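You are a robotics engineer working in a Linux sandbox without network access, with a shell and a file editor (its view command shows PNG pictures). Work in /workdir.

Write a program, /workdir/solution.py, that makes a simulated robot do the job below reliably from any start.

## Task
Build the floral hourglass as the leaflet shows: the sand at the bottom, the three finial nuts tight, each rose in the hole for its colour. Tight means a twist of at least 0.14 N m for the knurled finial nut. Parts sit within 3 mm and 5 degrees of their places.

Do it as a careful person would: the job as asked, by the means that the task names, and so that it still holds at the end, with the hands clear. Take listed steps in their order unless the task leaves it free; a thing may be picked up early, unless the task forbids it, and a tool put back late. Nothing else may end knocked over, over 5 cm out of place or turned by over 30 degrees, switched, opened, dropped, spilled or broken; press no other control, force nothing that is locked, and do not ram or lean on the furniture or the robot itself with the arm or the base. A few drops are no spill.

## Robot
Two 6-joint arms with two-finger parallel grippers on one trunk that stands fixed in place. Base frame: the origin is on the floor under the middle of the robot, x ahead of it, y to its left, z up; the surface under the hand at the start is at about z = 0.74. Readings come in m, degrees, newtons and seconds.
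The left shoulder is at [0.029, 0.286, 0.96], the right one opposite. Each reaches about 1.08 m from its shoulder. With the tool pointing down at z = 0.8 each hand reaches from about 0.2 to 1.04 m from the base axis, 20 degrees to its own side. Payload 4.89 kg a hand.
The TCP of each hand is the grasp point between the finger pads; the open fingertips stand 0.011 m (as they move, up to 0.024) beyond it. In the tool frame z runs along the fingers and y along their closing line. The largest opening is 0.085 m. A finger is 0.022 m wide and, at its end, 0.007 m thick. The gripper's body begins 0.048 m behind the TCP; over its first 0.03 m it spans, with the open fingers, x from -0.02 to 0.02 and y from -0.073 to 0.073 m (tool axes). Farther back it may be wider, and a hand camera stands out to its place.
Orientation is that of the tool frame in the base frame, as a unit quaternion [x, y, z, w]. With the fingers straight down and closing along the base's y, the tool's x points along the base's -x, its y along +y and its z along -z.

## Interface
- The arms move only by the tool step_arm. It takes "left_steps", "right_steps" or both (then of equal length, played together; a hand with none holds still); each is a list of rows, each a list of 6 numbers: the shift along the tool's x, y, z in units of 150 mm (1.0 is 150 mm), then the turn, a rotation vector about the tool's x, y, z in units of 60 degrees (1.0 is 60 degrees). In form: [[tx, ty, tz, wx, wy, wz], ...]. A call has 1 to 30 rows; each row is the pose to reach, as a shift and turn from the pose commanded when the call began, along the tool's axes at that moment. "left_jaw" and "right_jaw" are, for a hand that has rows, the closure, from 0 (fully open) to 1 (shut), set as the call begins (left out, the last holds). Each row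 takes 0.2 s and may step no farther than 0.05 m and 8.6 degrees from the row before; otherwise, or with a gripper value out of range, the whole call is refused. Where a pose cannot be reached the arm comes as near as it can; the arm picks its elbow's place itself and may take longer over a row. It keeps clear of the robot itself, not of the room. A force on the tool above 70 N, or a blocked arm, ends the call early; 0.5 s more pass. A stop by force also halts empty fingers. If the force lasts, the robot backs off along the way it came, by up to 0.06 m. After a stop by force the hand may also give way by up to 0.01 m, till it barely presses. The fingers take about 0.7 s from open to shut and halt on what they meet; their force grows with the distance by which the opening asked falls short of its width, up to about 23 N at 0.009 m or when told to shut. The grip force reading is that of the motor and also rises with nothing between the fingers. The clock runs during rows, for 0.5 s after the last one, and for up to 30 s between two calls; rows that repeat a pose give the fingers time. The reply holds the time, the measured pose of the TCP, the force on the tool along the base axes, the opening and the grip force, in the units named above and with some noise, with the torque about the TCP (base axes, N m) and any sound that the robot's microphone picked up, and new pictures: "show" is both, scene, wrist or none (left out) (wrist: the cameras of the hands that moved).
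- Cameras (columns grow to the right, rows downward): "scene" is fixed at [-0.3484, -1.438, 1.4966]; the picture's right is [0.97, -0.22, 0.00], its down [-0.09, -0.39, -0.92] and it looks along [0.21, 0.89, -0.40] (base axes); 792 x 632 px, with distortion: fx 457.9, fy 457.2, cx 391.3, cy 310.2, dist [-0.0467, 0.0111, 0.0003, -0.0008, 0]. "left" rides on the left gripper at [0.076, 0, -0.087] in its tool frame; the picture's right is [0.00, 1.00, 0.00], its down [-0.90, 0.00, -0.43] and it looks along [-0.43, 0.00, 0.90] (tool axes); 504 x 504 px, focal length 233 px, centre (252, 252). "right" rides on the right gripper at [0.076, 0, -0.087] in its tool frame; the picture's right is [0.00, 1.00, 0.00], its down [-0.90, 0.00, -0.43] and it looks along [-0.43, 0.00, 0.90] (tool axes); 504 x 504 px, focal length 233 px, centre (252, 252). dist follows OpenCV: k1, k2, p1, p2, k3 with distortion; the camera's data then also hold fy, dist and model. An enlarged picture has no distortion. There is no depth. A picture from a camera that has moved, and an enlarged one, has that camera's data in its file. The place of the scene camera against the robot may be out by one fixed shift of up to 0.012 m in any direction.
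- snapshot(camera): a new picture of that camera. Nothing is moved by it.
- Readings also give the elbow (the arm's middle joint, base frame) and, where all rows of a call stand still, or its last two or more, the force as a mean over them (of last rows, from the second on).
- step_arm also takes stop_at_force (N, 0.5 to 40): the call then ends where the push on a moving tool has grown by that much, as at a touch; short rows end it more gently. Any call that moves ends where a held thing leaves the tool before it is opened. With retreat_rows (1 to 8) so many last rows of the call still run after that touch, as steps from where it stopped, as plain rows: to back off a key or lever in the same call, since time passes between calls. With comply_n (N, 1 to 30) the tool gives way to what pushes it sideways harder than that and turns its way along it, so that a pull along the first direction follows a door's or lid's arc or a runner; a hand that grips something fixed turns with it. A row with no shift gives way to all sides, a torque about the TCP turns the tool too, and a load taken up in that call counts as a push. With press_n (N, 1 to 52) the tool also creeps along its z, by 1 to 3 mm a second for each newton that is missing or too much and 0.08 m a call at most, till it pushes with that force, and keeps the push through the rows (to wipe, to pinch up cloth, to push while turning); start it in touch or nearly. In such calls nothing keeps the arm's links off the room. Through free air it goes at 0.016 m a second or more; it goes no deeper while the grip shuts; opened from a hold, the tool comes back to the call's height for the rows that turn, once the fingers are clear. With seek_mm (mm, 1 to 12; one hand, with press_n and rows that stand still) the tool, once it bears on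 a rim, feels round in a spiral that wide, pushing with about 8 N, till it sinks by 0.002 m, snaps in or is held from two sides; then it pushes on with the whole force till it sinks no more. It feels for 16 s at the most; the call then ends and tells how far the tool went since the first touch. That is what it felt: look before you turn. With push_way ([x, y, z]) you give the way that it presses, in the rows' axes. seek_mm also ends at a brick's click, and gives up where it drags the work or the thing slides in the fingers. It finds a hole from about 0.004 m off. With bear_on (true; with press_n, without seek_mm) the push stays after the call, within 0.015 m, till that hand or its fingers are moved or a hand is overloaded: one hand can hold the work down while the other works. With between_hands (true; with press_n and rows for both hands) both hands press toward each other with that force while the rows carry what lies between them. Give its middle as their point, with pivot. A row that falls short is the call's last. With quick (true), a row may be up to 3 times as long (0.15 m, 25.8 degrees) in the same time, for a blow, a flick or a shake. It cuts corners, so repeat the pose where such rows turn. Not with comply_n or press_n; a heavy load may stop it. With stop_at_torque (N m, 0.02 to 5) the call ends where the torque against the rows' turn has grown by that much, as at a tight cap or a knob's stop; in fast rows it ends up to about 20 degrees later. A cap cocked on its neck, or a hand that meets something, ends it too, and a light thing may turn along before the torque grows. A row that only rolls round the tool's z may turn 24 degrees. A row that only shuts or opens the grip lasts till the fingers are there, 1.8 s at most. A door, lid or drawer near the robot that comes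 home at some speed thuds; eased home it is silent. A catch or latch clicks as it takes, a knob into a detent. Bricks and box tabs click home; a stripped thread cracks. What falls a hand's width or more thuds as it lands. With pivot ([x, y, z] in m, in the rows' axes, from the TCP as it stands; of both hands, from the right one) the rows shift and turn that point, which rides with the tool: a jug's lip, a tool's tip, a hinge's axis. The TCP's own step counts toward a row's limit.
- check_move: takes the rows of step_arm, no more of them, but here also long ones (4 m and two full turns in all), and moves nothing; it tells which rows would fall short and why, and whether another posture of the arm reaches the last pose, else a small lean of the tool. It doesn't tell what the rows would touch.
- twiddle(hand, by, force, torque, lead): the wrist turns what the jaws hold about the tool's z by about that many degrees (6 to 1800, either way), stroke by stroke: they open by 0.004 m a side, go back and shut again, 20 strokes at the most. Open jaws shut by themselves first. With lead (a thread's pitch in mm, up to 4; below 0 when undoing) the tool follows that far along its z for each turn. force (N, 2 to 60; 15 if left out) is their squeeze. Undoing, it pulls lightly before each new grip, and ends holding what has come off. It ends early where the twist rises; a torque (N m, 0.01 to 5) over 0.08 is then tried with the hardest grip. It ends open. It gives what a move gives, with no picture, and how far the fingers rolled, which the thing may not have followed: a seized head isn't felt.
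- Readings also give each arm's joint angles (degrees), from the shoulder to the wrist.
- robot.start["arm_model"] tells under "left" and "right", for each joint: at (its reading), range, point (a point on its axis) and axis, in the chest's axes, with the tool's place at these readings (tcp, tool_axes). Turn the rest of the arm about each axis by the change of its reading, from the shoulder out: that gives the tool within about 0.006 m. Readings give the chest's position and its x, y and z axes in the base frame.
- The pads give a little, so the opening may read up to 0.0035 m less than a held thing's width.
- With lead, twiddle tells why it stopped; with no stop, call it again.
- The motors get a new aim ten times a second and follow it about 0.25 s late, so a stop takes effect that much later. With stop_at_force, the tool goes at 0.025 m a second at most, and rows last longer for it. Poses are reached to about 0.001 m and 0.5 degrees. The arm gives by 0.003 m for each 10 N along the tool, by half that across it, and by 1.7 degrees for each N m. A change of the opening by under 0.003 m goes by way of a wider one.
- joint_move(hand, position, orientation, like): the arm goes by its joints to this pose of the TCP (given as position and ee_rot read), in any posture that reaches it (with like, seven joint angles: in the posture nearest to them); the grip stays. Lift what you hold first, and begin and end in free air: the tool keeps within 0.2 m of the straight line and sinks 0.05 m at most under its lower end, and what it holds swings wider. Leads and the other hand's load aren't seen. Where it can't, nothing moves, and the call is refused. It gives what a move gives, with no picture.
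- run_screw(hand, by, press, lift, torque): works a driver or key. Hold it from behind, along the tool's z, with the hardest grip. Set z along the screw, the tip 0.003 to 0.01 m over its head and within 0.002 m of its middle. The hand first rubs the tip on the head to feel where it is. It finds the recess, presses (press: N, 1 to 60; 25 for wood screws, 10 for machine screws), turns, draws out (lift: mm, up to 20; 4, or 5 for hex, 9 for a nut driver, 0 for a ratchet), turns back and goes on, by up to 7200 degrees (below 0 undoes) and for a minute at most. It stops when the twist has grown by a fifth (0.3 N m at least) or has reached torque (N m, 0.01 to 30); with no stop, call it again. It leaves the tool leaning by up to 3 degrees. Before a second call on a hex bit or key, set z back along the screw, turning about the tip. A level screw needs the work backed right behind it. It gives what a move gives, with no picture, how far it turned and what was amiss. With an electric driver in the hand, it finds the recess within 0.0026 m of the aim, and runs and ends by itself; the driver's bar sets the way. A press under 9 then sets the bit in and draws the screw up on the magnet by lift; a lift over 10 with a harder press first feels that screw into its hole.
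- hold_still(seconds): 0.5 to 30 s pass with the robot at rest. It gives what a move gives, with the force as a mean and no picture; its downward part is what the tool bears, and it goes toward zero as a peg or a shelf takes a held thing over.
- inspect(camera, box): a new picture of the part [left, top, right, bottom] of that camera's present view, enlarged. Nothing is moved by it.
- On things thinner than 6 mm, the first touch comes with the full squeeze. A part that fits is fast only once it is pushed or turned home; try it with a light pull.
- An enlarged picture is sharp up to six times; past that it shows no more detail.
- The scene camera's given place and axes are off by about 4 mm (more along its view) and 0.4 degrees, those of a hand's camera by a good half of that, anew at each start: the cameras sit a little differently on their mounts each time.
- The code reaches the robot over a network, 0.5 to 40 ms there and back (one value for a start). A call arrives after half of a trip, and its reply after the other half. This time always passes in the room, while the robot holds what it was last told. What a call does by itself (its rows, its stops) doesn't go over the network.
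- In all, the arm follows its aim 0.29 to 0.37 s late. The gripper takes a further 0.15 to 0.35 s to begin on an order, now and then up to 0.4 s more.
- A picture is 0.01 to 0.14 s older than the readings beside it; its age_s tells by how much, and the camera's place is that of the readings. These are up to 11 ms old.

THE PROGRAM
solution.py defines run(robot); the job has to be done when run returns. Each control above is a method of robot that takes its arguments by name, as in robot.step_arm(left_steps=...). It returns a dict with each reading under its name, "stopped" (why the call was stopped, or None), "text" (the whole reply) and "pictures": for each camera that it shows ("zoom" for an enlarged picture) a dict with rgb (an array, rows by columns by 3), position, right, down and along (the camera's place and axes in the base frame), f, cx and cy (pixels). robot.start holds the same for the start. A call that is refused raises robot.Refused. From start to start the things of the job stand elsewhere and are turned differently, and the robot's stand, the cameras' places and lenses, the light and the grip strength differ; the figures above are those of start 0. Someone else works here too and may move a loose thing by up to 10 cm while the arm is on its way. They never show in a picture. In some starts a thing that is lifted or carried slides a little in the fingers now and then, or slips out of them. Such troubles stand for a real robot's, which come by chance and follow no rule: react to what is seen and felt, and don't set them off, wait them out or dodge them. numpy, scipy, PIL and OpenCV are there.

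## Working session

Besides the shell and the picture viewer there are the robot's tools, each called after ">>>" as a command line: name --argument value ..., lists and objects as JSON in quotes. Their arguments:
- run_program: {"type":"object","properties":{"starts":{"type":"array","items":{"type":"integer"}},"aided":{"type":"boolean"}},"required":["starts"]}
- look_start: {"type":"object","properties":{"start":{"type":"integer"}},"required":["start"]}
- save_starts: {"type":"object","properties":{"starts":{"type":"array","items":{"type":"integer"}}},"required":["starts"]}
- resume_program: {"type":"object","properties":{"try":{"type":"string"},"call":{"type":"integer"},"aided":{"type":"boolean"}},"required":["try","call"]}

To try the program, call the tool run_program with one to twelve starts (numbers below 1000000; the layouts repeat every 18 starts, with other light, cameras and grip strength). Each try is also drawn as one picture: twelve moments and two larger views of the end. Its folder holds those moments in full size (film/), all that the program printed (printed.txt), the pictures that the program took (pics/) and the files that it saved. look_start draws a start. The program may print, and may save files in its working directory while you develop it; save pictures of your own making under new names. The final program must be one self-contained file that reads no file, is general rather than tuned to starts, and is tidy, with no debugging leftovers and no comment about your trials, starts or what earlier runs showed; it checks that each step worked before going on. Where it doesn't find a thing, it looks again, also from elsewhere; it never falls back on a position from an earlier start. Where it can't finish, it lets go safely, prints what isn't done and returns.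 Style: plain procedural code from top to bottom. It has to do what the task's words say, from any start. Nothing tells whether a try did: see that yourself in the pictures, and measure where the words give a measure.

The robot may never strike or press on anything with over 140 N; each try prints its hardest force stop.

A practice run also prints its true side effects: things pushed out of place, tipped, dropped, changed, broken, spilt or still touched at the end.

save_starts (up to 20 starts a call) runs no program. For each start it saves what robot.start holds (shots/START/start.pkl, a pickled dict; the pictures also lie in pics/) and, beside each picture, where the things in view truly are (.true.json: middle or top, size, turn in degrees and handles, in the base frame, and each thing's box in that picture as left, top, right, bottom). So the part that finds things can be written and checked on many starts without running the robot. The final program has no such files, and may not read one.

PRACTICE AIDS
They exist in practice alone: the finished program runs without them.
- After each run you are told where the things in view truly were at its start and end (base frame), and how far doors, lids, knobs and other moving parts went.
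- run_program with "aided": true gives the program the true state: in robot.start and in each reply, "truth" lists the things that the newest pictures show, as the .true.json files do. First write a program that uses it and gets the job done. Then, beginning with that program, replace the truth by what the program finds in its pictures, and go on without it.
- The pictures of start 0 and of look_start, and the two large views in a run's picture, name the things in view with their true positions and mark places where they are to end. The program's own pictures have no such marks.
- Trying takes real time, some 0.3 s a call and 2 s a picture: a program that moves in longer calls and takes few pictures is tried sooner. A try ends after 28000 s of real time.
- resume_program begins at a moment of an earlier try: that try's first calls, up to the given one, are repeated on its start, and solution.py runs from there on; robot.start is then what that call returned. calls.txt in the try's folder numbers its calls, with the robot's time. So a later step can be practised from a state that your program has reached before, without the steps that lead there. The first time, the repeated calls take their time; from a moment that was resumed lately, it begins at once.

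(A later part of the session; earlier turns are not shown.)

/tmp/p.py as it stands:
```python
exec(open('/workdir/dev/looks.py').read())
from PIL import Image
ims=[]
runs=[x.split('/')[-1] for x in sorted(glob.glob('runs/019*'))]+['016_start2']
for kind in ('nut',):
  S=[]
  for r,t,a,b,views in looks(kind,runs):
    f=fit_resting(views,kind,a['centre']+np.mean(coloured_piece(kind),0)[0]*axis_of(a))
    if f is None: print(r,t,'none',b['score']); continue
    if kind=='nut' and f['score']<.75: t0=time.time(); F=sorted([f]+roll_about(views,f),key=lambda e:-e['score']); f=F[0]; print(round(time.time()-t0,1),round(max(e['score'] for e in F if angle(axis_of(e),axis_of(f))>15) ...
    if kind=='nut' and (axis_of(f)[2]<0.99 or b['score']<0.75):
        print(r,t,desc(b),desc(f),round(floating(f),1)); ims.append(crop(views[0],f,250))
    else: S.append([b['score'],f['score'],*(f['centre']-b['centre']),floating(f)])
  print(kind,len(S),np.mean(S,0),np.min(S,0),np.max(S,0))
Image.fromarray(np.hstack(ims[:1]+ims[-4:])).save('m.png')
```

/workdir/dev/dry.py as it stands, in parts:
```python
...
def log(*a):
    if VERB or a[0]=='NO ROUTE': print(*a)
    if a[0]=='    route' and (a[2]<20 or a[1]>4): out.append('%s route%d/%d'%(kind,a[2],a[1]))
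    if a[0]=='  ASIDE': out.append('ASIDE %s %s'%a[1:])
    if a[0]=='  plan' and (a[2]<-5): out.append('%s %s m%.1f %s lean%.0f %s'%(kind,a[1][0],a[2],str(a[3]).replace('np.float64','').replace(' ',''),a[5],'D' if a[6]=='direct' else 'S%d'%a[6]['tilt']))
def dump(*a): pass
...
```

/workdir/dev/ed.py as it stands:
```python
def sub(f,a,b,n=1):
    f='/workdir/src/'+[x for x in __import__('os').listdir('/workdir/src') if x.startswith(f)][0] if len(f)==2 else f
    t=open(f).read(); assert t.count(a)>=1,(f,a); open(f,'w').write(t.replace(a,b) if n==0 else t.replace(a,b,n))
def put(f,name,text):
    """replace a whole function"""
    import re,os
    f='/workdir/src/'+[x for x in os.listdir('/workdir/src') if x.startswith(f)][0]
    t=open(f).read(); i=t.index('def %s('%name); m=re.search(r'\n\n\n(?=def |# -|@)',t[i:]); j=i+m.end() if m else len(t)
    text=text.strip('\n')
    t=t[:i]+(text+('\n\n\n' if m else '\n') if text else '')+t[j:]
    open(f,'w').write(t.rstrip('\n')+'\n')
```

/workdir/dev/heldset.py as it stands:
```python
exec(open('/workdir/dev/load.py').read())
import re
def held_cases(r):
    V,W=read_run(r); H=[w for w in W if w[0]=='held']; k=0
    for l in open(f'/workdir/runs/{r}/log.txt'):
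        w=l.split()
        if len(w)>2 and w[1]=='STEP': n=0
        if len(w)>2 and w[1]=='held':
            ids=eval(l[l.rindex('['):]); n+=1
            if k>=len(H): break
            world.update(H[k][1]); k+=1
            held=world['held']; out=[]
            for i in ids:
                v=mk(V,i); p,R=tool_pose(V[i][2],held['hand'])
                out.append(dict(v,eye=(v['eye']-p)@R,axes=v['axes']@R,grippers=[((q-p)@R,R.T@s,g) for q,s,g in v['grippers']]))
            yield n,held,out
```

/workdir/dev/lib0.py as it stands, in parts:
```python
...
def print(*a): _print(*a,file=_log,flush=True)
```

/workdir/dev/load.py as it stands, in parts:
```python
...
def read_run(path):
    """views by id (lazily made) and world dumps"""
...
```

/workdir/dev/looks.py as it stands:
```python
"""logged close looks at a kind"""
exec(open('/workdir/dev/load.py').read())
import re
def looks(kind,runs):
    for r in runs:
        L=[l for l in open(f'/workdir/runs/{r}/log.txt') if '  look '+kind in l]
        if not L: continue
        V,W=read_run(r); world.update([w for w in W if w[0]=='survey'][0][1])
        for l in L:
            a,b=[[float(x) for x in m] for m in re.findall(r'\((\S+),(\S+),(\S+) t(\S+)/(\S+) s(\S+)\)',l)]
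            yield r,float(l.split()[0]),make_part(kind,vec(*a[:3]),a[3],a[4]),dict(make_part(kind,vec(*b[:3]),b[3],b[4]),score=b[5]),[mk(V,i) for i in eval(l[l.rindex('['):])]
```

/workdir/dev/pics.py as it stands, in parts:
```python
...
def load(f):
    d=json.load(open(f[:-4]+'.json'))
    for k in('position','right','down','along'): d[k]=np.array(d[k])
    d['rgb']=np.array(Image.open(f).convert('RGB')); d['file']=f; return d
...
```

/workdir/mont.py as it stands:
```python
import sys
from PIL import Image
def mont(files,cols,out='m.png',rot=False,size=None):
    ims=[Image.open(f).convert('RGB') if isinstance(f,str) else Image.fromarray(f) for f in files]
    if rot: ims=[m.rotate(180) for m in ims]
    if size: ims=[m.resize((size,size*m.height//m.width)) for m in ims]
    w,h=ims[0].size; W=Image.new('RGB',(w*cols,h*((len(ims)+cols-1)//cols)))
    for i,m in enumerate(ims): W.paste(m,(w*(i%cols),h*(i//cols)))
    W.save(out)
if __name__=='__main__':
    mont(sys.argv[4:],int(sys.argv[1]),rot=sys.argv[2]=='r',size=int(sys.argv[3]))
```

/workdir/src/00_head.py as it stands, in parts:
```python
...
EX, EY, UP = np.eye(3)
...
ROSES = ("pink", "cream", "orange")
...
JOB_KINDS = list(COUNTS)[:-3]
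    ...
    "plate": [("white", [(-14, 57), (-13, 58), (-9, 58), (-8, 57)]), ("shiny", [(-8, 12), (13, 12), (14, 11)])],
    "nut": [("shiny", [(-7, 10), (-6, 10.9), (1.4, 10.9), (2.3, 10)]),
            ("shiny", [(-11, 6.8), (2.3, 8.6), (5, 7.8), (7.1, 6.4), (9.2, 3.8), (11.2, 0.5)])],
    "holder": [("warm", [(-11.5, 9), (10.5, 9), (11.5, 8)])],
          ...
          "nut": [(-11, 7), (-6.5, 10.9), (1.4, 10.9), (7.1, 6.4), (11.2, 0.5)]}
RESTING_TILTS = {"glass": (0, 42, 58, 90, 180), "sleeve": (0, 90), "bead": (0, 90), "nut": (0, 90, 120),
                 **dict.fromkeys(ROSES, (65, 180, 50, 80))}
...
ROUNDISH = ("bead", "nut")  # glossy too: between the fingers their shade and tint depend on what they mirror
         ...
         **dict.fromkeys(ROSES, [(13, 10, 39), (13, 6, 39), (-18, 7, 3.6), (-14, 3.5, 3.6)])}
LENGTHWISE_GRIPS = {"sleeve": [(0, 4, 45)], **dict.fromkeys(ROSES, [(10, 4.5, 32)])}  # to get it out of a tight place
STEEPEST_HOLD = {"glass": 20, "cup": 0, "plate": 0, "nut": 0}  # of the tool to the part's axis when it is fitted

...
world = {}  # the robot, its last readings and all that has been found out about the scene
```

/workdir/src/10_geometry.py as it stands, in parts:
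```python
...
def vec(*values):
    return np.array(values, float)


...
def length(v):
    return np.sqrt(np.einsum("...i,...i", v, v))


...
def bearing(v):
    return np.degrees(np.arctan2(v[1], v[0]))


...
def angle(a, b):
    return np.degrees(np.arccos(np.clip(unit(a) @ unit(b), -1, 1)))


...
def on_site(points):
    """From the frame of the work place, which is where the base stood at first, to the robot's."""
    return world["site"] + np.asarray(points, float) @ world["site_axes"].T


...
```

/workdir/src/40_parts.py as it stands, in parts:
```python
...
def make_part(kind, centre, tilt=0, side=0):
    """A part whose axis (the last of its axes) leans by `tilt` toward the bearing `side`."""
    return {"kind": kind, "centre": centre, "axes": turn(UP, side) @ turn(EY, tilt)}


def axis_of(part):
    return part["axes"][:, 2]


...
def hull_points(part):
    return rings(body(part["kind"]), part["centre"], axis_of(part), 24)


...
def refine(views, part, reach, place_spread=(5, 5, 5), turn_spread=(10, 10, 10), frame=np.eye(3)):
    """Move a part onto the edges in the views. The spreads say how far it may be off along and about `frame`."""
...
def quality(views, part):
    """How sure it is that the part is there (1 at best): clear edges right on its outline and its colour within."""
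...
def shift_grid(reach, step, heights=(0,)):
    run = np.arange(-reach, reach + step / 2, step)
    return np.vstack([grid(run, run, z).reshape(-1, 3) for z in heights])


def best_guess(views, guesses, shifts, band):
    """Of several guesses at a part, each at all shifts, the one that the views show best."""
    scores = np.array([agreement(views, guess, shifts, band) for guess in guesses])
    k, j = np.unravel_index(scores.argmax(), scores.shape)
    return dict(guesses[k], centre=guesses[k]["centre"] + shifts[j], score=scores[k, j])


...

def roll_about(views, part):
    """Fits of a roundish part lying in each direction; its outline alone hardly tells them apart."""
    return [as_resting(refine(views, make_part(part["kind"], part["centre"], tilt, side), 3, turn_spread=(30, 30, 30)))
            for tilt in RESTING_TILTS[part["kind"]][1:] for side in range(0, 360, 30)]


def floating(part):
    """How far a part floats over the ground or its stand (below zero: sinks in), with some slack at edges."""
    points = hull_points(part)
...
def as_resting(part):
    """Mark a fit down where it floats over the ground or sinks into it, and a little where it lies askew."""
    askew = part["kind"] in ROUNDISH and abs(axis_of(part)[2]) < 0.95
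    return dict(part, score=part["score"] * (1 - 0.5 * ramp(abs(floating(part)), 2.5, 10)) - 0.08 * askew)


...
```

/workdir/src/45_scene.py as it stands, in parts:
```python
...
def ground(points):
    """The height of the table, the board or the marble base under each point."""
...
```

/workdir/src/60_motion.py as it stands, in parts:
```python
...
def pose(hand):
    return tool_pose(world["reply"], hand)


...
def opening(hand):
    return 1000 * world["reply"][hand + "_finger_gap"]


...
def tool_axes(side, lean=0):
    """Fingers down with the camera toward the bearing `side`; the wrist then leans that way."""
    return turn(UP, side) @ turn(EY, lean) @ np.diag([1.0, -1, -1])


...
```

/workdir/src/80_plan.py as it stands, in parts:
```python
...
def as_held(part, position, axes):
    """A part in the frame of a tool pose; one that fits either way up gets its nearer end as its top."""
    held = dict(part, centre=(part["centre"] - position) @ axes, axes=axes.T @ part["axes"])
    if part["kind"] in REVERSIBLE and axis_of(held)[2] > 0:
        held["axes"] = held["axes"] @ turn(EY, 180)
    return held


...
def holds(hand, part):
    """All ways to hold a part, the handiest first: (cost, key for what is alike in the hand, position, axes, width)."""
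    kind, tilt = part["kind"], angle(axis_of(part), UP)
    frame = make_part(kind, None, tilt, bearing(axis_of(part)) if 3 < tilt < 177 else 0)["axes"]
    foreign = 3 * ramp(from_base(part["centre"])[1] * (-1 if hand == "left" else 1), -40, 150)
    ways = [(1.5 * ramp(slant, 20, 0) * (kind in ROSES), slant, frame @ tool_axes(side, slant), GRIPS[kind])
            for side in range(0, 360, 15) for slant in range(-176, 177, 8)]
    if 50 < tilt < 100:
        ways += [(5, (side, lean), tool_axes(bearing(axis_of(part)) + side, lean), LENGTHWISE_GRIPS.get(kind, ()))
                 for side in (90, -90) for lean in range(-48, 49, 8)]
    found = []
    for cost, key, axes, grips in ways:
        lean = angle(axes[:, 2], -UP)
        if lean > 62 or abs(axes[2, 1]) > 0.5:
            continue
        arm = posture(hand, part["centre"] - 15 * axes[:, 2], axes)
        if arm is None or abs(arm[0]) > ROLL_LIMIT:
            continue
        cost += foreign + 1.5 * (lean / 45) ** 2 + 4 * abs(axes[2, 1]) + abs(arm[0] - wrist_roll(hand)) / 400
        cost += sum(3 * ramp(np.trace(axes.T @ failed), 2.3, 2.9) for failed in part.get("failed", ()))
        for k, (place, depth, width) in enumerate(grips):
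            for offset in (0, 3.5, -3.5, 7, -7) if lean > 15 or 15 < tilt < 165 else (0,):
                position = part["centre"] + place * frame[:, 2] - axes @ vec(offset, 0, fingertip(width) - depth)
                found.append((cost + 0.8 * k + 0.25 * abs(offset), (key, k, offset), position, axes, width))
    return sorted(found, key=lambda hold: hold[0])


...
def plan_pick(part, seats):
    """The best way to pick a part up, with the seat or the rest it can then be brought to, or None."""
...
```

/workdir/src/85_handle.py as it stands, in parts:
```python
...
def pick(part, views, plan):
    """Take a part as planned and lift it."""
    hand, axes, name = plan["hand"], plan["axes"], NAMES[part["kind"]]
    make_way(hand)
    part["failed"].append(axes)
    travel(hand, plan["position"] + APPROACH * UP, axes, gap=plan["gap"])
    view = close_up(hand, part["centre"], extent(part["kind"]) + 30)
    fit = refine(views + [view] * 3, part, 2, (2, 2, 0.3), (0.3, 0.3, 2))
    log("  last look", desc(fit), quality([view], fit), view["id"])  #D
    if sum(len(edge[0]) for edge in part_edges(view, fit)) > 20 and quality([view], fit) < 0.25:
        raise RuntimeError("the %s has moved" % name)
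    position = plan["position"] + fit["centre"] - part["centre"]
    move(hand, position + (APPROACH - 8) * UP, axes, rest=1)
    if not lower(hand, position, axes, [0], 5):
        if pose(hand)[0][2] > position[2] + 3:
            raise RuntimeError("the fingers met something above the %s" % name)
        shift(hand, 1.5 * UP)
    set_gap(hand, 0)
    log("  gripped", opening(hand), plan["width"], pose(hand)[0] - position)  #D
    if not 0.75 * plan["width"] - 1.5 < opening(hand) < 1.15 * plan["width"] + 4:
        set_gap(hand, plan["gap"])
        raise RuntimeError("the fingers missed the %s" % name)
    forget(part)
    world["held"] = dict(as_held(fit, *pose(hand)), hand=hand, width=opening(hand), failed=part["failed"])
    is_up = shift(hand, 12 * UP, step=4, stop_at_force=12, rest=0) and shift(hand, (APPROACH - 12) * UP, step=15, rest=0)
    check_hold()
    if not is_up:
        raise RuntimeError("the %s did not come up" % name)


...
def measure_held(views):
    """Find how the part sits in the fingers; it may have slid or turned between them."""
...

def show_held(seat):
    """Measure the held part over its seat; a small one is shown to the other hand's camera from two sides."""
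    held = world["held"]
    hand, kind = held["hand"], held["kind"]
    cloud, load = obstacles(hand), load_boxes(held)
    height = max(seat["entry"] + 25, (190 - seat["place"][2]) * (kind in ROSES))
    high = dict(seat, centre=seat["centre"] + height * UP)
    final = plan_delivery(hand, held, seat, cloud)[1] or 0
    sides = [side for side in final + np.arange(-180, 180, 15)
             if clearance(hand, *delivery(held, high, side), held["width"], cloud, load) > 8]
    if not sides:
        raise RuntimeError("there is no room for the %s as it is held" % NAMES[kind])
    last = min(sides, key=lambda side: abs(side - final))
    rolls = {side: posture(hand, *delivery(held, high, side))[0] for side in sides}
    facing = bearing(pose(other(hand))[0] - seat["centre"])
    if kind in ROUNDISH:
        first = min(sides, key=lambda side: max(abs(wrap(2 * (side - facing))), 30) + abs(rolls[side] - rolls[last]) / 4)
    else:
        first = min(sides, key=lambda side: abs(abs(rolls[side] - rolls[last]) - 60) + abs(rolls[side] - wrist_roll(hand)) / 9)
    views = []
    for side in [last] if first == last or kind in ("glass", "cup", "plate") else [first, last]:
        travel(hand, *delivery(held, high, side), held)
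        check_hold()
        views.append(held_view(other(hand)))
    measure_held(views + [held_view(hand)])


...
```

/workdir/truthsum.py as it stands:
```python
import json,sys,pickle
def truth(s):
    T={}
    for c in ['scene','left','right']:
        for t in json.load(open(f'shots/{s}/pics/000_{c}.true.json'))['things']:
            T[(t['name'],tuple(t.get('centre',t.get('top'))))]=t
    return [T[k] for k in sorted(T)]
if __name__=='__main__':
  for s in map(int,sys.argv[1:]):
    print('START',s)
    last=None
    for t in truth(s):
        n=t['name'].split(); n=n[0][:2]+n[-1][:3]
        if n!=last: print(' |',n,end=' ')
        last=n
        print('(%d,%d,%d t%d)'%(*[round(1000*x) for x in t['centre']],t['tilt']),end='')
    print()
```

View /workdir/m.png

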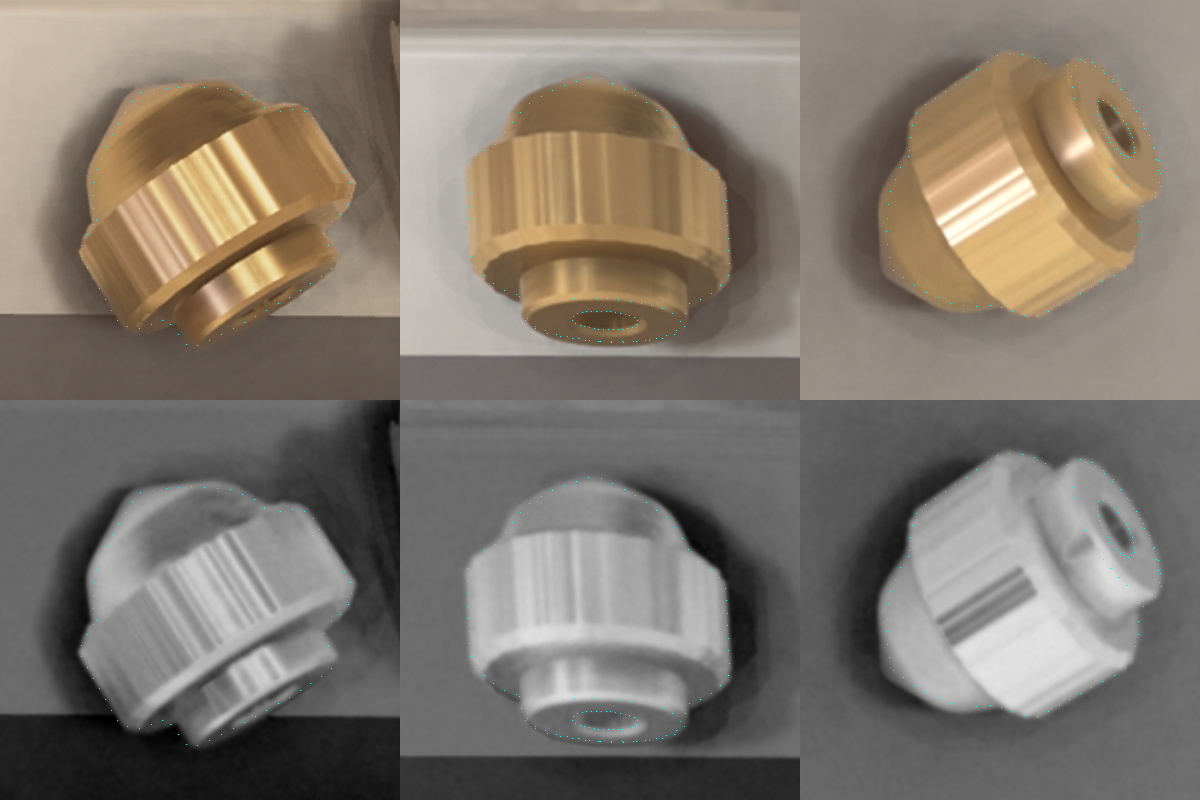

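```bash
cd /workdir && export OMP_NUM_THREADS=1 OPENBLAS_NUM_THREADS=1 && cat > /tmp/e.py <<'E'
exec(open('/workdir/dev/ed.py').read())
sub('00','(2.3, 8.6), (5, 7.8), (7.1, 6.4), (9.2, 3.8), (11.2, 0.5)','(2.3, 8.8), (5, 8.2), (7.1, 6.9), (9.2, 4.4), (11.4, 0.5)')
sub('00','(-7, 10), (-6, 10.9), (1.4, 10.9), (2.3, 10)','(-6.8, 10), (-5.8, 10.9), (1.7, 10.9), (2.6, 10)')
put('40','roll_about','''
def roll_about(views, part):
    """Fits of a roundish part that lies on its side; only a fine search tells which way it points."""
    shifts = shift_grid(4, 0.8, (-5, -2.5, 0, 2.5))
    guesses = [best_guess(views, [make_part(part["kind"], part["centre"], tilt, side)], shifts, 0.7)
               for tilt in RESTING_TILTS[part["kind"]][1:] for side in range(0, 360, 15)]
    return [as_resting(refine(views, guess, 1.2)) for guess in sorted(guesses, key=lambda each: -each["score"])[:8]]
''')
E
python3 /tmp/e.py; sed -i 's/max(e\[.score.\] for e in F if angle(axis_of(e),axis_of(f))>15)/max([0]+[e["score"] for e in F if angle(axis_of(e),axis_of(f))>15])/' /tmp/p.py; python3 /tmp/p.py
```

```text
0.3 0.6 019_start40 769.3 none 0.0
0.3 0.63 019_start45 881.9 nut(570.4,-126.7,749.1 t117/-146 s0.67) nut(570.9,-126.3,749.4 t121/-148 s0.77) -1.2
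0.3 0.63 019_start45 895.5 nut(570.3,-126.7,749.6 t116/-146 s0.64) nut(570.9,-126.2,750.3 t119/-148 s0.75) -0.4
0.3 0.54 019_start45 914.9 nut(570.4,-126.9,749.3 t116/-146 s0.67) nut(571.0,-126.6,749.6 t121/-144 s0.76) -1.0
0.3 0.63 019_start45 930.2 nut(570.5,-126.7,749.4 t117/-146 s0.70) nut(571.0,-126.4,749.6 t121/-147 s0.79) -1.0
0.3 0.61 019_start45 951.1 nut(570.4,-126.8,749.4 t116/-147 s0.68) nut(571.0,-126.3,749.9 t120/-148 s0.77) -0.8
0.3 0.54 019_start45 971.1 nut(570.4,-126.7,749.9 t120/-148 s0.68) nut(570.9,-126.3,750.5 t120/-147 s0.79) -0.1
0.3 0.52 019_start47 782.6 nut(468.8,-237.4,754.3 t0/0 s0.40) nut(467.1,-237.6,749.3 t119/-173 s0.74) -1.2
0.3 0.74 019_start47 932.3 nut(558.5,-263.3,758.5 t121/-41 s0.71) nut(558.0,-263.1,758.5 t123/-45 s0.83) -0.3
0.3 0.58 019_start47 956.3 nut(558.8,-265.9,758.7 t87/-30 s0.60) nut(558.3,-265.6,758.7 t90/-29 s0.82) -1.1
016_start2 974.3 nut(469.9,-197.2,749.3 t95/110 s0.70) nut(470.2,-197.8,749.1 t90/110 s0.80) -1.6
nut 40 [ 0.89  0.88 -0.02  0.01 -0.59 -0.16] [ 0.76  0.75 -0.09 -0.06 -0.8  -0.95] [ 0.93  0.92  0.05  0.08 -0.47  0.73]
```

```bash
cd /workdir && awk '($1>690 && $1<720) || ($1>1035 && $1<1061)' runs/019_start36/log.txt | grep -v "^ *[0-9.]* *\(v\|e\|route\) " | sed 's/np.float64//g; s/stopped in.*/STOP/' | grep -A6 "last look" | cut -c1-150; grep -h gripped runs/019*/log.txt | sed 's/\[/ /; s/\]//' | awk '{h=sqrt($5*$5+$6*$6); n++; if(h>1.5)a++; if(h>2.2)b++; if($7>1)c++; if($7>1.6)d++} END{print n,a,b,c,d}'
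```

```text
 701.5   last look nut(595.4,-228.9,759.9 t0/135 s0.83) 0.8 189
 702.6       . 509 r 2 {} [ 595.6 -228.1  826.4] F [-0.3, 0.2, -0.3] Tz 0.01 gap 38.3 j7 51.2 
 706.2       . 510 r 15 {'stop_at_force': 5} [ 597.2 -228.2  779.1] F [0.3, 0.3, 0.5] Tz -0.04 gap 38.3 j7 51.2 
 707.5       . 511 r 1 {'right_jaw': 1.0} [ 597.2 -228.2  779.2] F [-0.6, -0.2, 0.4] Tz -0.03 gap 20.3 j7 51.1 
 707.5   gripped 20.3 21.8 [1.8 0.7 0.1]
 708.9       . 512 r 4 {'stop_at_force': 12} [ 597.  -228.1  790.5] F [-0.3, 1.2, -0.7] Tz 0.02 gap 20.3 j7 51.1 
 710.1       . 513 r 3 {} [ 596.4 -229.2  833.2] F [0.1, -0.2, 0.3] Tz -0.01 gap 20.3 j7 51.1 
--
1045.0   last look nut(618.0,-280.5,759.4 t0/-173 s0.87) 0.83 220
1046.1       . 753 r 2 {} [ 618.7 -281.7  826. ] F [-0.4, -0.8, 0.0] Tz 0.03 gap 37.9 j7 0.2 
1049.7       . 754 r 15 {'stop_at_force': 5} [ 617.7 -279.2  778.5] F [0.5, 0.6, -0.7] Tz -0.01 gap 37.9 j7 0.4 
1051.0       . 755 r 1 {'right_jaw': 1.0} [ 617.7 -279.1  778.6] F [-0.5, -0.1, -0.2] Tz 0.01 gap 20.6 j7 0.4 
1051.0   gripped 20.6 21.8 [-0.3  1.4  0. ]
1052.4       . 756 r 4 {'stop_at_force': 12} [ 617.2 -279.1  790.9] F [-0.5, 0.1, 0.3] Tz -0.03 gap 20.6 j7 0.5 
1053.6       . 757 r 3 {} [ 617.7 -279.4  833.6] F [-0.6, -0.6, 0.4] Tz 0.0 gap 20.6 j7 0.4 
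242 24 5 18 4
```

```bash
cd /workdir && export OMP_NUM_THREADS=1 OPENBLAS_NUM_THREADS=1 && cat > /tmp/e.py <<'E'
exec(open('/workdir/dev/ed.py').read())
sub('00','"bead": (0, 90)','"bead": (0, 55, 90)')
sub('00','''LENGTHWISE_GRIPS = {"sleeve": [(0, 4, 45)], **dict.fromkeys(ROSES, [(10, 4.5, 32)])}  # to get it out of a tight place
''','''LENGTHWISE_GRIPS = {"sleeve": [(0, 4, 45)],  # to get a part out of a tight place
                    **dict.fromkeys(ROSES, [(11.5, 8, 34), (10.5, 4.5, 33), (10, 1.5, 32)])}
''')
sub('80','''        ways += [(5, (side, lean), tool_axes(bearing(axis_of(part)) + side, lean), LENGTHWISE_GRIPS.get(kind, ()))
                 for side in (90, -90) for lean in range(-48, 49, 8)]
''','''        sides = np.outer((1, -1), range(36, 145, 18) if kind in ROSES else [90]).ravel()
        ways += [(5, (side, lean), tool_axes(bearing(axis_of(part)) + side, lean), LENGTHWISE_GRIPS.get(kind, ()))
                 for side in sides for lean in range(-48, 49, 8)]
''')
sub('85','''        if pose(hand)[0][2] > position[2] + 3:
''','''        if pose(hand)[0][2] > position[2] + 3:
            world["lost"] = True
''')
sub('85','''    world["held"] = dict(as_held(fit, *pose(hand)), hand=hand, width=opening(hand), failed=part["failed"])
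''','''    centred = dict(fit, centre=fit["centre"] + (pose(hand)[0] - position) @ axes[:, 1] * axes[:, 1])
    world["held"] = dict(as_held(centred, *pose(hand)), hand=hand, width=opening(hand))
''')
sub('85','''        show_held(seat)
''','''        show_held(seat)
        if kind == "nut" and angle(axis_of(world["held"]), -UP) > 5:
            raise RuntimeError("the nut has turned in the fingers")
''')
E
python3 /tmp/e.py; cat > /tmp/h.py <<'E'
exec(open('/workdir/dev/heldset.py').read())
def dump(*a): pass
L=log
def log(*a): pass
for r in ('019_start36','016_start16','016_start17'):
  for n,held,views in held_cases(r):
    if held['kind'] in ROUNDISH and n<=(4 if '36' in r else 1):
        world['held']=dict(held,centre=held['centre']*vec(1,0,1)); measure_held(views); f=world['held']
        if abs(held['centre'][1])>0.6 or length(f['centre']-held['centre'])>0.8: print(r[-2:],held['kind'],held['centre'],f['centre'],round(angle(axis_of(f),-UP)),[round(quality([v],f),2) for v in views])
E
python3 /tmp/h.py & cat > dev/mc.py <<'E'
"""parts at random beside the tall things"""
exec(open('/workdir/dev/load.py').read())
rng=np.random.default_rng(0); res={}
for r in sys.argv[1:]:
    V,W=read_run(r); w=[w for w in W if w[0]=='survey'][0]; world.update(w[1]); world['reply']=w[2]
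    for s in world['seats'][:12]: s['done']=True
    world['parts']=[p for p in world['parts'] if p['kind'] not in JOB_KINDS]
    tall=world['fixed'][world['fixed'][:,3]==5]; tree=cKDTree(tall[:,:2])
    for kind,tilt,k in (('pink',65,15),('pink',65,15),('pink',180,15),('sleeve',90,8),('sleeve',0,8),('nut',0,12),('nut',120,12),('bead',0,5)):
        for _ in range(3):
            for _ in range(20000):
                p=make_part(kind,on_site(vec(rng.uniform(-215,215),rng.uniform(-470,470),0)),tilt,rng.uniform(0,360))
                if tree.query(p['centre'][:2])[0]>50: continue
                H=hull_points(p); p['centre']=p['centre']-(H[:,2]-ground(H)).min()*UP; gap=tree.query(H[:,:2])[0].min()
                ray=np.linspace(p['centre'],world['base'],150)[:,:2]
                if 3<gap<20 and tree.query(ray)[0].min()>7: break
            else: continue
            seat=dict(world['seats'][k]); world['work_side']=0; p['failed']=[]
            t=time.time(); plan=plan_pick(p,[seat]*(k>=12))
            res.setdefault((kind,tilt),[]).append('%.0f:%s'%(gap,'%.1f'%plan['room'] if plan else 'X')+('(%.0fs)'%(time.time()-t))*(time.time()-t>10))
for k,v in res.items(): print(k,*v)
E
python3 dev/mc.py 019_start44 019_start42 019_start36 019_start39; wait
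```

```text
36 nut [ 0.86 -1.65 19.38] [ 1.36  0.77 20.99] 4 [0.87, 0.66, 0.69]
36 nut [ 0.89 -1.6  19.37] [ 1.66  0.81 21.4 ] 0 [0.86, 0.74, 0.67]
36 nut [ 0.14  0.64 19.37] [ 0.37  0.78 19.7 ] 0 [0.87, 0.63, 0.65]
36 nut [-0.11 -1.29 19.16] [-0.6   0.7  22.01] 0 [0.89, 0.8, 0.63]
16 bead [ 7.09 -1.34 18.97] [ 7.69  0.47 18.84] 16 [0.6, 0.66, 0.69]
17 bead [ 0.06 -0.99 18.74] [-0.71  0.33 18.46] 2 [0.61, 0.57]
17 bead [ 0.25 -0.75 19.07] [ 0.28 -0.73 19.08] 2 [0.84, 0.69]
17 nut [ 0.59  0.6  19.99] [ 0.9   0.53 20.37] 0 [0.76, 0.76, 0.74]
('pink', 65) 18:8.3 15:9.5(10s) 10:5.3 6:4.4 14:7.3 19:5.0 11:4.2 15:4.8 17:4.3 14:4.9 19:4.4 4:6.9 12:8.0 16:6.9 12:4.5 14:8.0 16:4.7 6:8.2 10:10.5(10s) 8:11.0 18:4.2 4:7.1 8:4.9 8:6.1
('pink', 180) 12:12.0 19:12.0 3:4.7 19:12.0 6:6.6 6:9.8 17:12.0 11:10.8 6:5.3 5:12.0 17:4.4 9:12.0
('sleeve', 90) 16:4.1 14:4.2 6:4.5 19:4.3 4:X 13:4.0 16:4.5 4:X 5:X 16:4.7 6:4.2 9:X
('sleeve', 0) 19:5.0 16:5.9 18:8.1 16:5.6 4:1.7 4:1.4 19:6.2 11:4.9 12:4.2 13:4.7 10:4.0 9:4.2
('nut', 0) 8:4.7 17:6.1 12:4.2 6:4.7 13:1.3 10:2.6 16:4.8 4:4.7 7:1.7 4:4.7 17:3.2 8:3.3
('nut', 120) 19:5.3 16:0.3(10s) 15:1.2(13s) 5:X 7:X 17:0.9 6:X 10:4.8 12:X 17:3.8 20:X 10:2.8
('bead', 0) 16:5.4 15:4.9 19:6.4 14:4.5 20:3.0 19:6.4 19:5.7 5:2.2 19:6.4 4:3.1 10:4.0 11:5.1
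```

```bash
cd /workdir && ls -la . src dev && wc -l src/* && cat build.py
```

```text
.:
total 1232
drwxr-xr-x  8 agent agent   4096 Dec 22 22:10 .
drwxr-xr-x 22 root  root    4096 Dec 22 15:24 ..
-rw-r--r--  1 agent agent    491 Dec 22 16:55 build.py
drwxr-xr-x  2 agent agent   4096 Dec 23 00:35 dev
-rw-r--r--  1 agent agent 313150 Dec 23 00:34 m.png
-rw-r--r--  1 agent agent 105879 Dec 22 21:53 m0.png
-rw-r--r--  1 agent agent 699870 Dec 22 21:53 m1.png
-rw-r--r--  1 agent agent    571 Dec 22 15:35 mont.py
drwxr-xr-x  2 agent agent   4096 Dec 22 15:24 pics
drwxr-xr-x 68 agent agent   4096 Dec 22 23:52 runs
drwxr-xr-x 20 agent agent   4096 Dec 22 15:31 shots
-rw-r--r--  1 agent agent  94117 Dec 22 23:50 solution.py
drwxr-xr-x  2 agent agent   4096 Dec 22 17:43 src
drwxr-xr-x  3 agent agent   4096 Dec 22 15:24 start0
-rw-r--r--  1 agent agent    593 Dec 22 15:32 truthsum.py

dev:
total 4912
drwxr-xr-x 2 agent agent   4096 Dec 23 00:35 .
drwxr-xr-x 8 agent agent   4096 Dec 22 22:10 ..
-rw-r--r-- 1 agent agent   8884 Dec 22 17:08 cal.pkl
-rw-r--r-- 1 agent agent   2258 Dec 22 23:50 debug.py
-rw-r--r-- 1 agent agent   2666 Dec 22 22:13 dry.py
-rw-r--r-- 1 agent agent    668 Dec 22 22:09 ed.py
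-rw-r--r-- 1 agent agent   1868 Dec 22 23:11 entries.py
-rw-r--r-- 1 agent agent    682 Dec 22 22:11 heldset.py
-rw-r--r-- 1 agent agent    661 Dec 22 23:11 hv.py
-rw-r--r-- 1 agent agent   4251 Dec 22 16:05 lib0.py
-rw-r--r-- 1 agent agent   2928 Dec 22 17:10 load.py
-rw-r--r-- 1 agent agent    618 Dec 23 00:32 looks.py
-rw-r--r-- 1 agent agent   1442 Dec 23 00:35 mc.py
-rw-r--r-- 1 agent agent    563 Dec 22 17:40 mkworld.py
-rw-r--r-- 1 agent agent    626 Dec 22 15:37 pics.py
-rw-r--r-- 1 agent agent    412 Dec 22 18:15 pv.py
-rwxr-xr-x 1 agent agent    242 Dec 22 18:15 show.sh
-rw-r--r-- 1 agent agent  82780 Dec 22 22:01 solution_013.py
-rw-r--r-- 1 agent agent   1861 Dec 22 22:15 sum.py
-rw-r--r-- 1 agent agent    527 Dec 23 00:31 vv.py
-rw-r--r-- 1 agent agent 182425 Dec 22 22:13 w0.pkl
-rw-r--r-- 1 agent agent 192454 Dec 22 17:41 w1.pkl
-rw-r--r-- 1 agent agent 208838 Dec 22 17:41 w10.pkl
-rw-r--r-- 1 agent agent 206072 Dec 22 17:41 w11.pkl
-rw-r--r-- 1 agent agent 201810 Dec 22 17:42 w13.pkl
-rw-r--r-- 1 agent agent 196335 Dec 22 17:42 w16.pkl
-rw-r--r-- 1 agent agent 204067 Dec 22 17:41 w2.pkl
-rw-r--r-- 1 agent agent 200277 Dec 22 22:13 w3.pkl
-rw-r--r-- 1 agent agent 200761 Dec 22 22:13 w4.pkl
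-rw-r--r-- 1 agent agent 200068 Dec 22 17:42 w5.pkl
-rw-r--r-- 1 agent agent 200921 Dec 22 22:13 w6.pkl
-rw-r--r-- 1 agent agent 204057 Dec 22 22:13 w7.pkl
-rw-r--r-- 1 agent agent 196683 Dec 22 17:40 w8.pkl
-rw-r--r-- 1 agent agent 197593 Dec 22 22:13 w9.pkl
-rw-r--r-- 1 agent agent 150303 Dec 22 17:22 world0.pkl
-rw-r--r-- 1 agent agent 156846 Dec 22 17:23 world1.pkl
-rw-r--r-- 1 agent agent 173424 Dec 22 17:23 world10.pkl
-rw-r--r-- 1 agent agent 170658 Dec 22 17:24 world11.pkl
-rw-r--r-- 1 agent agent 166394 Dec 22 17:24 world13.pkl
-rw-r--r-- 1 agent agent 160921 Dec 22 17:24 world16.pkl
-rw-r--r-- 1 agent agent 168263 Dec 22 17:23 world2.pkl
-rw-r--r-- 1 agent agent 167408 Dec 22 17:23 world4.pkl
-rw-r--r-- 1 agent agent 165042 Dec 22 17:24 world5.pkl
-rw-r--r-- 1 agent agent 173709 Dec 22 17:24 world7.pkl
-rw-r--r-- 1 agent agent 161851 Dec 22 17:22 world8.pkl
-rw-r--r-- 1 agent agent 178156 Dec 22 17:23 world9.pkl
-rw-r--r-- 1 agent agent   1252 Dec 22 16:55 x_cal.py
-rw-r--r-- 1 agent agent    101 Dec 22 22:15 x_part.py
-rw-r--r-- 1 agent agent   1181 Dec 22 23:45 x_reach.py
-rw-r--r-- 1 agent agent    291 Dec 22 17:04 x_scan.py

src:
total 124
drwxr-xr-x 2 agent agent  4096 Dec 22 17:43 .
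drwxr-xr-x 8 agent agent  4096 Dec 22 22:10 ..
-rw-r--r-- 1 agent agent  6880 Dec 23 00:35 00_head.py
-rw-r--r-- 1 agent agent  2990 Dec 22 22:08 10_geometry.py
-rw-r--r-- 1 agent agent  6290 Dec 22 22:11 20_pictures.py
-rw-r--r-- 1 agent agent  5794 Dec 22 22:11 30_base.py
-rw-r--r-- 1 agent agent 11441 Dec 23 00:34 40_parts.py
-rw-r--r-- 1 agent agent  9727 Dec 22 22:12 45_scene.py
-rw-r--r-- 1 agent agent  6375 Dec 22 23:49 50_body.py
-rw-r--r-- 1 agent agent  8355 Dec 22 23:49 60_motion.py
-rw-r--r-- 1 agent agent  5852 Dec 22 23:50 70_survey.py
-rw-r--r-- 1 agent agent 10012 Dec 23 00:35 80_plan.py
-rw-r--r-- 1 agent agent 14878 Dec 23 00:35 85_handle.py
-rw-r--r-- 1 agent agent  4549 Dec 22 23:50 90_job.py
  118 src/00_head.py
   97 src/10_geometry.py
  135 src/20_pictures.py
  113 src/30_base.py
  214 src/40_parts.py
  188 src/45_scene.py
  121 src/50_body.py
  200 src/60_motion.py
  133 src/70_survey.py
  175 src/80_plan.py
  328 src/85_handle.py
  111 src/90_job.py
 1933 total
"""python3 build.py final | dev [extra.py ...]"""
import glob,sys,re
text='\n\n'.join(open(f).read() for f in sorted(glob.glob('/workdir/src/*.py')))
if sys.argv[1]=='final':
    text=''.join(l for l in text.splitlines(True) if not l.rstrip().endswith('#D'))
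else:
    text+='\n\n'+open('/workdir/dev/debug.py').read()+''.join('\n\n'+open(f).read() for f in sys.argv[2:])
compile(text,'solution.py','exec')
open('/workdir/solution.py','w').write(text); print(len(text.splitlines()),'lines')
```

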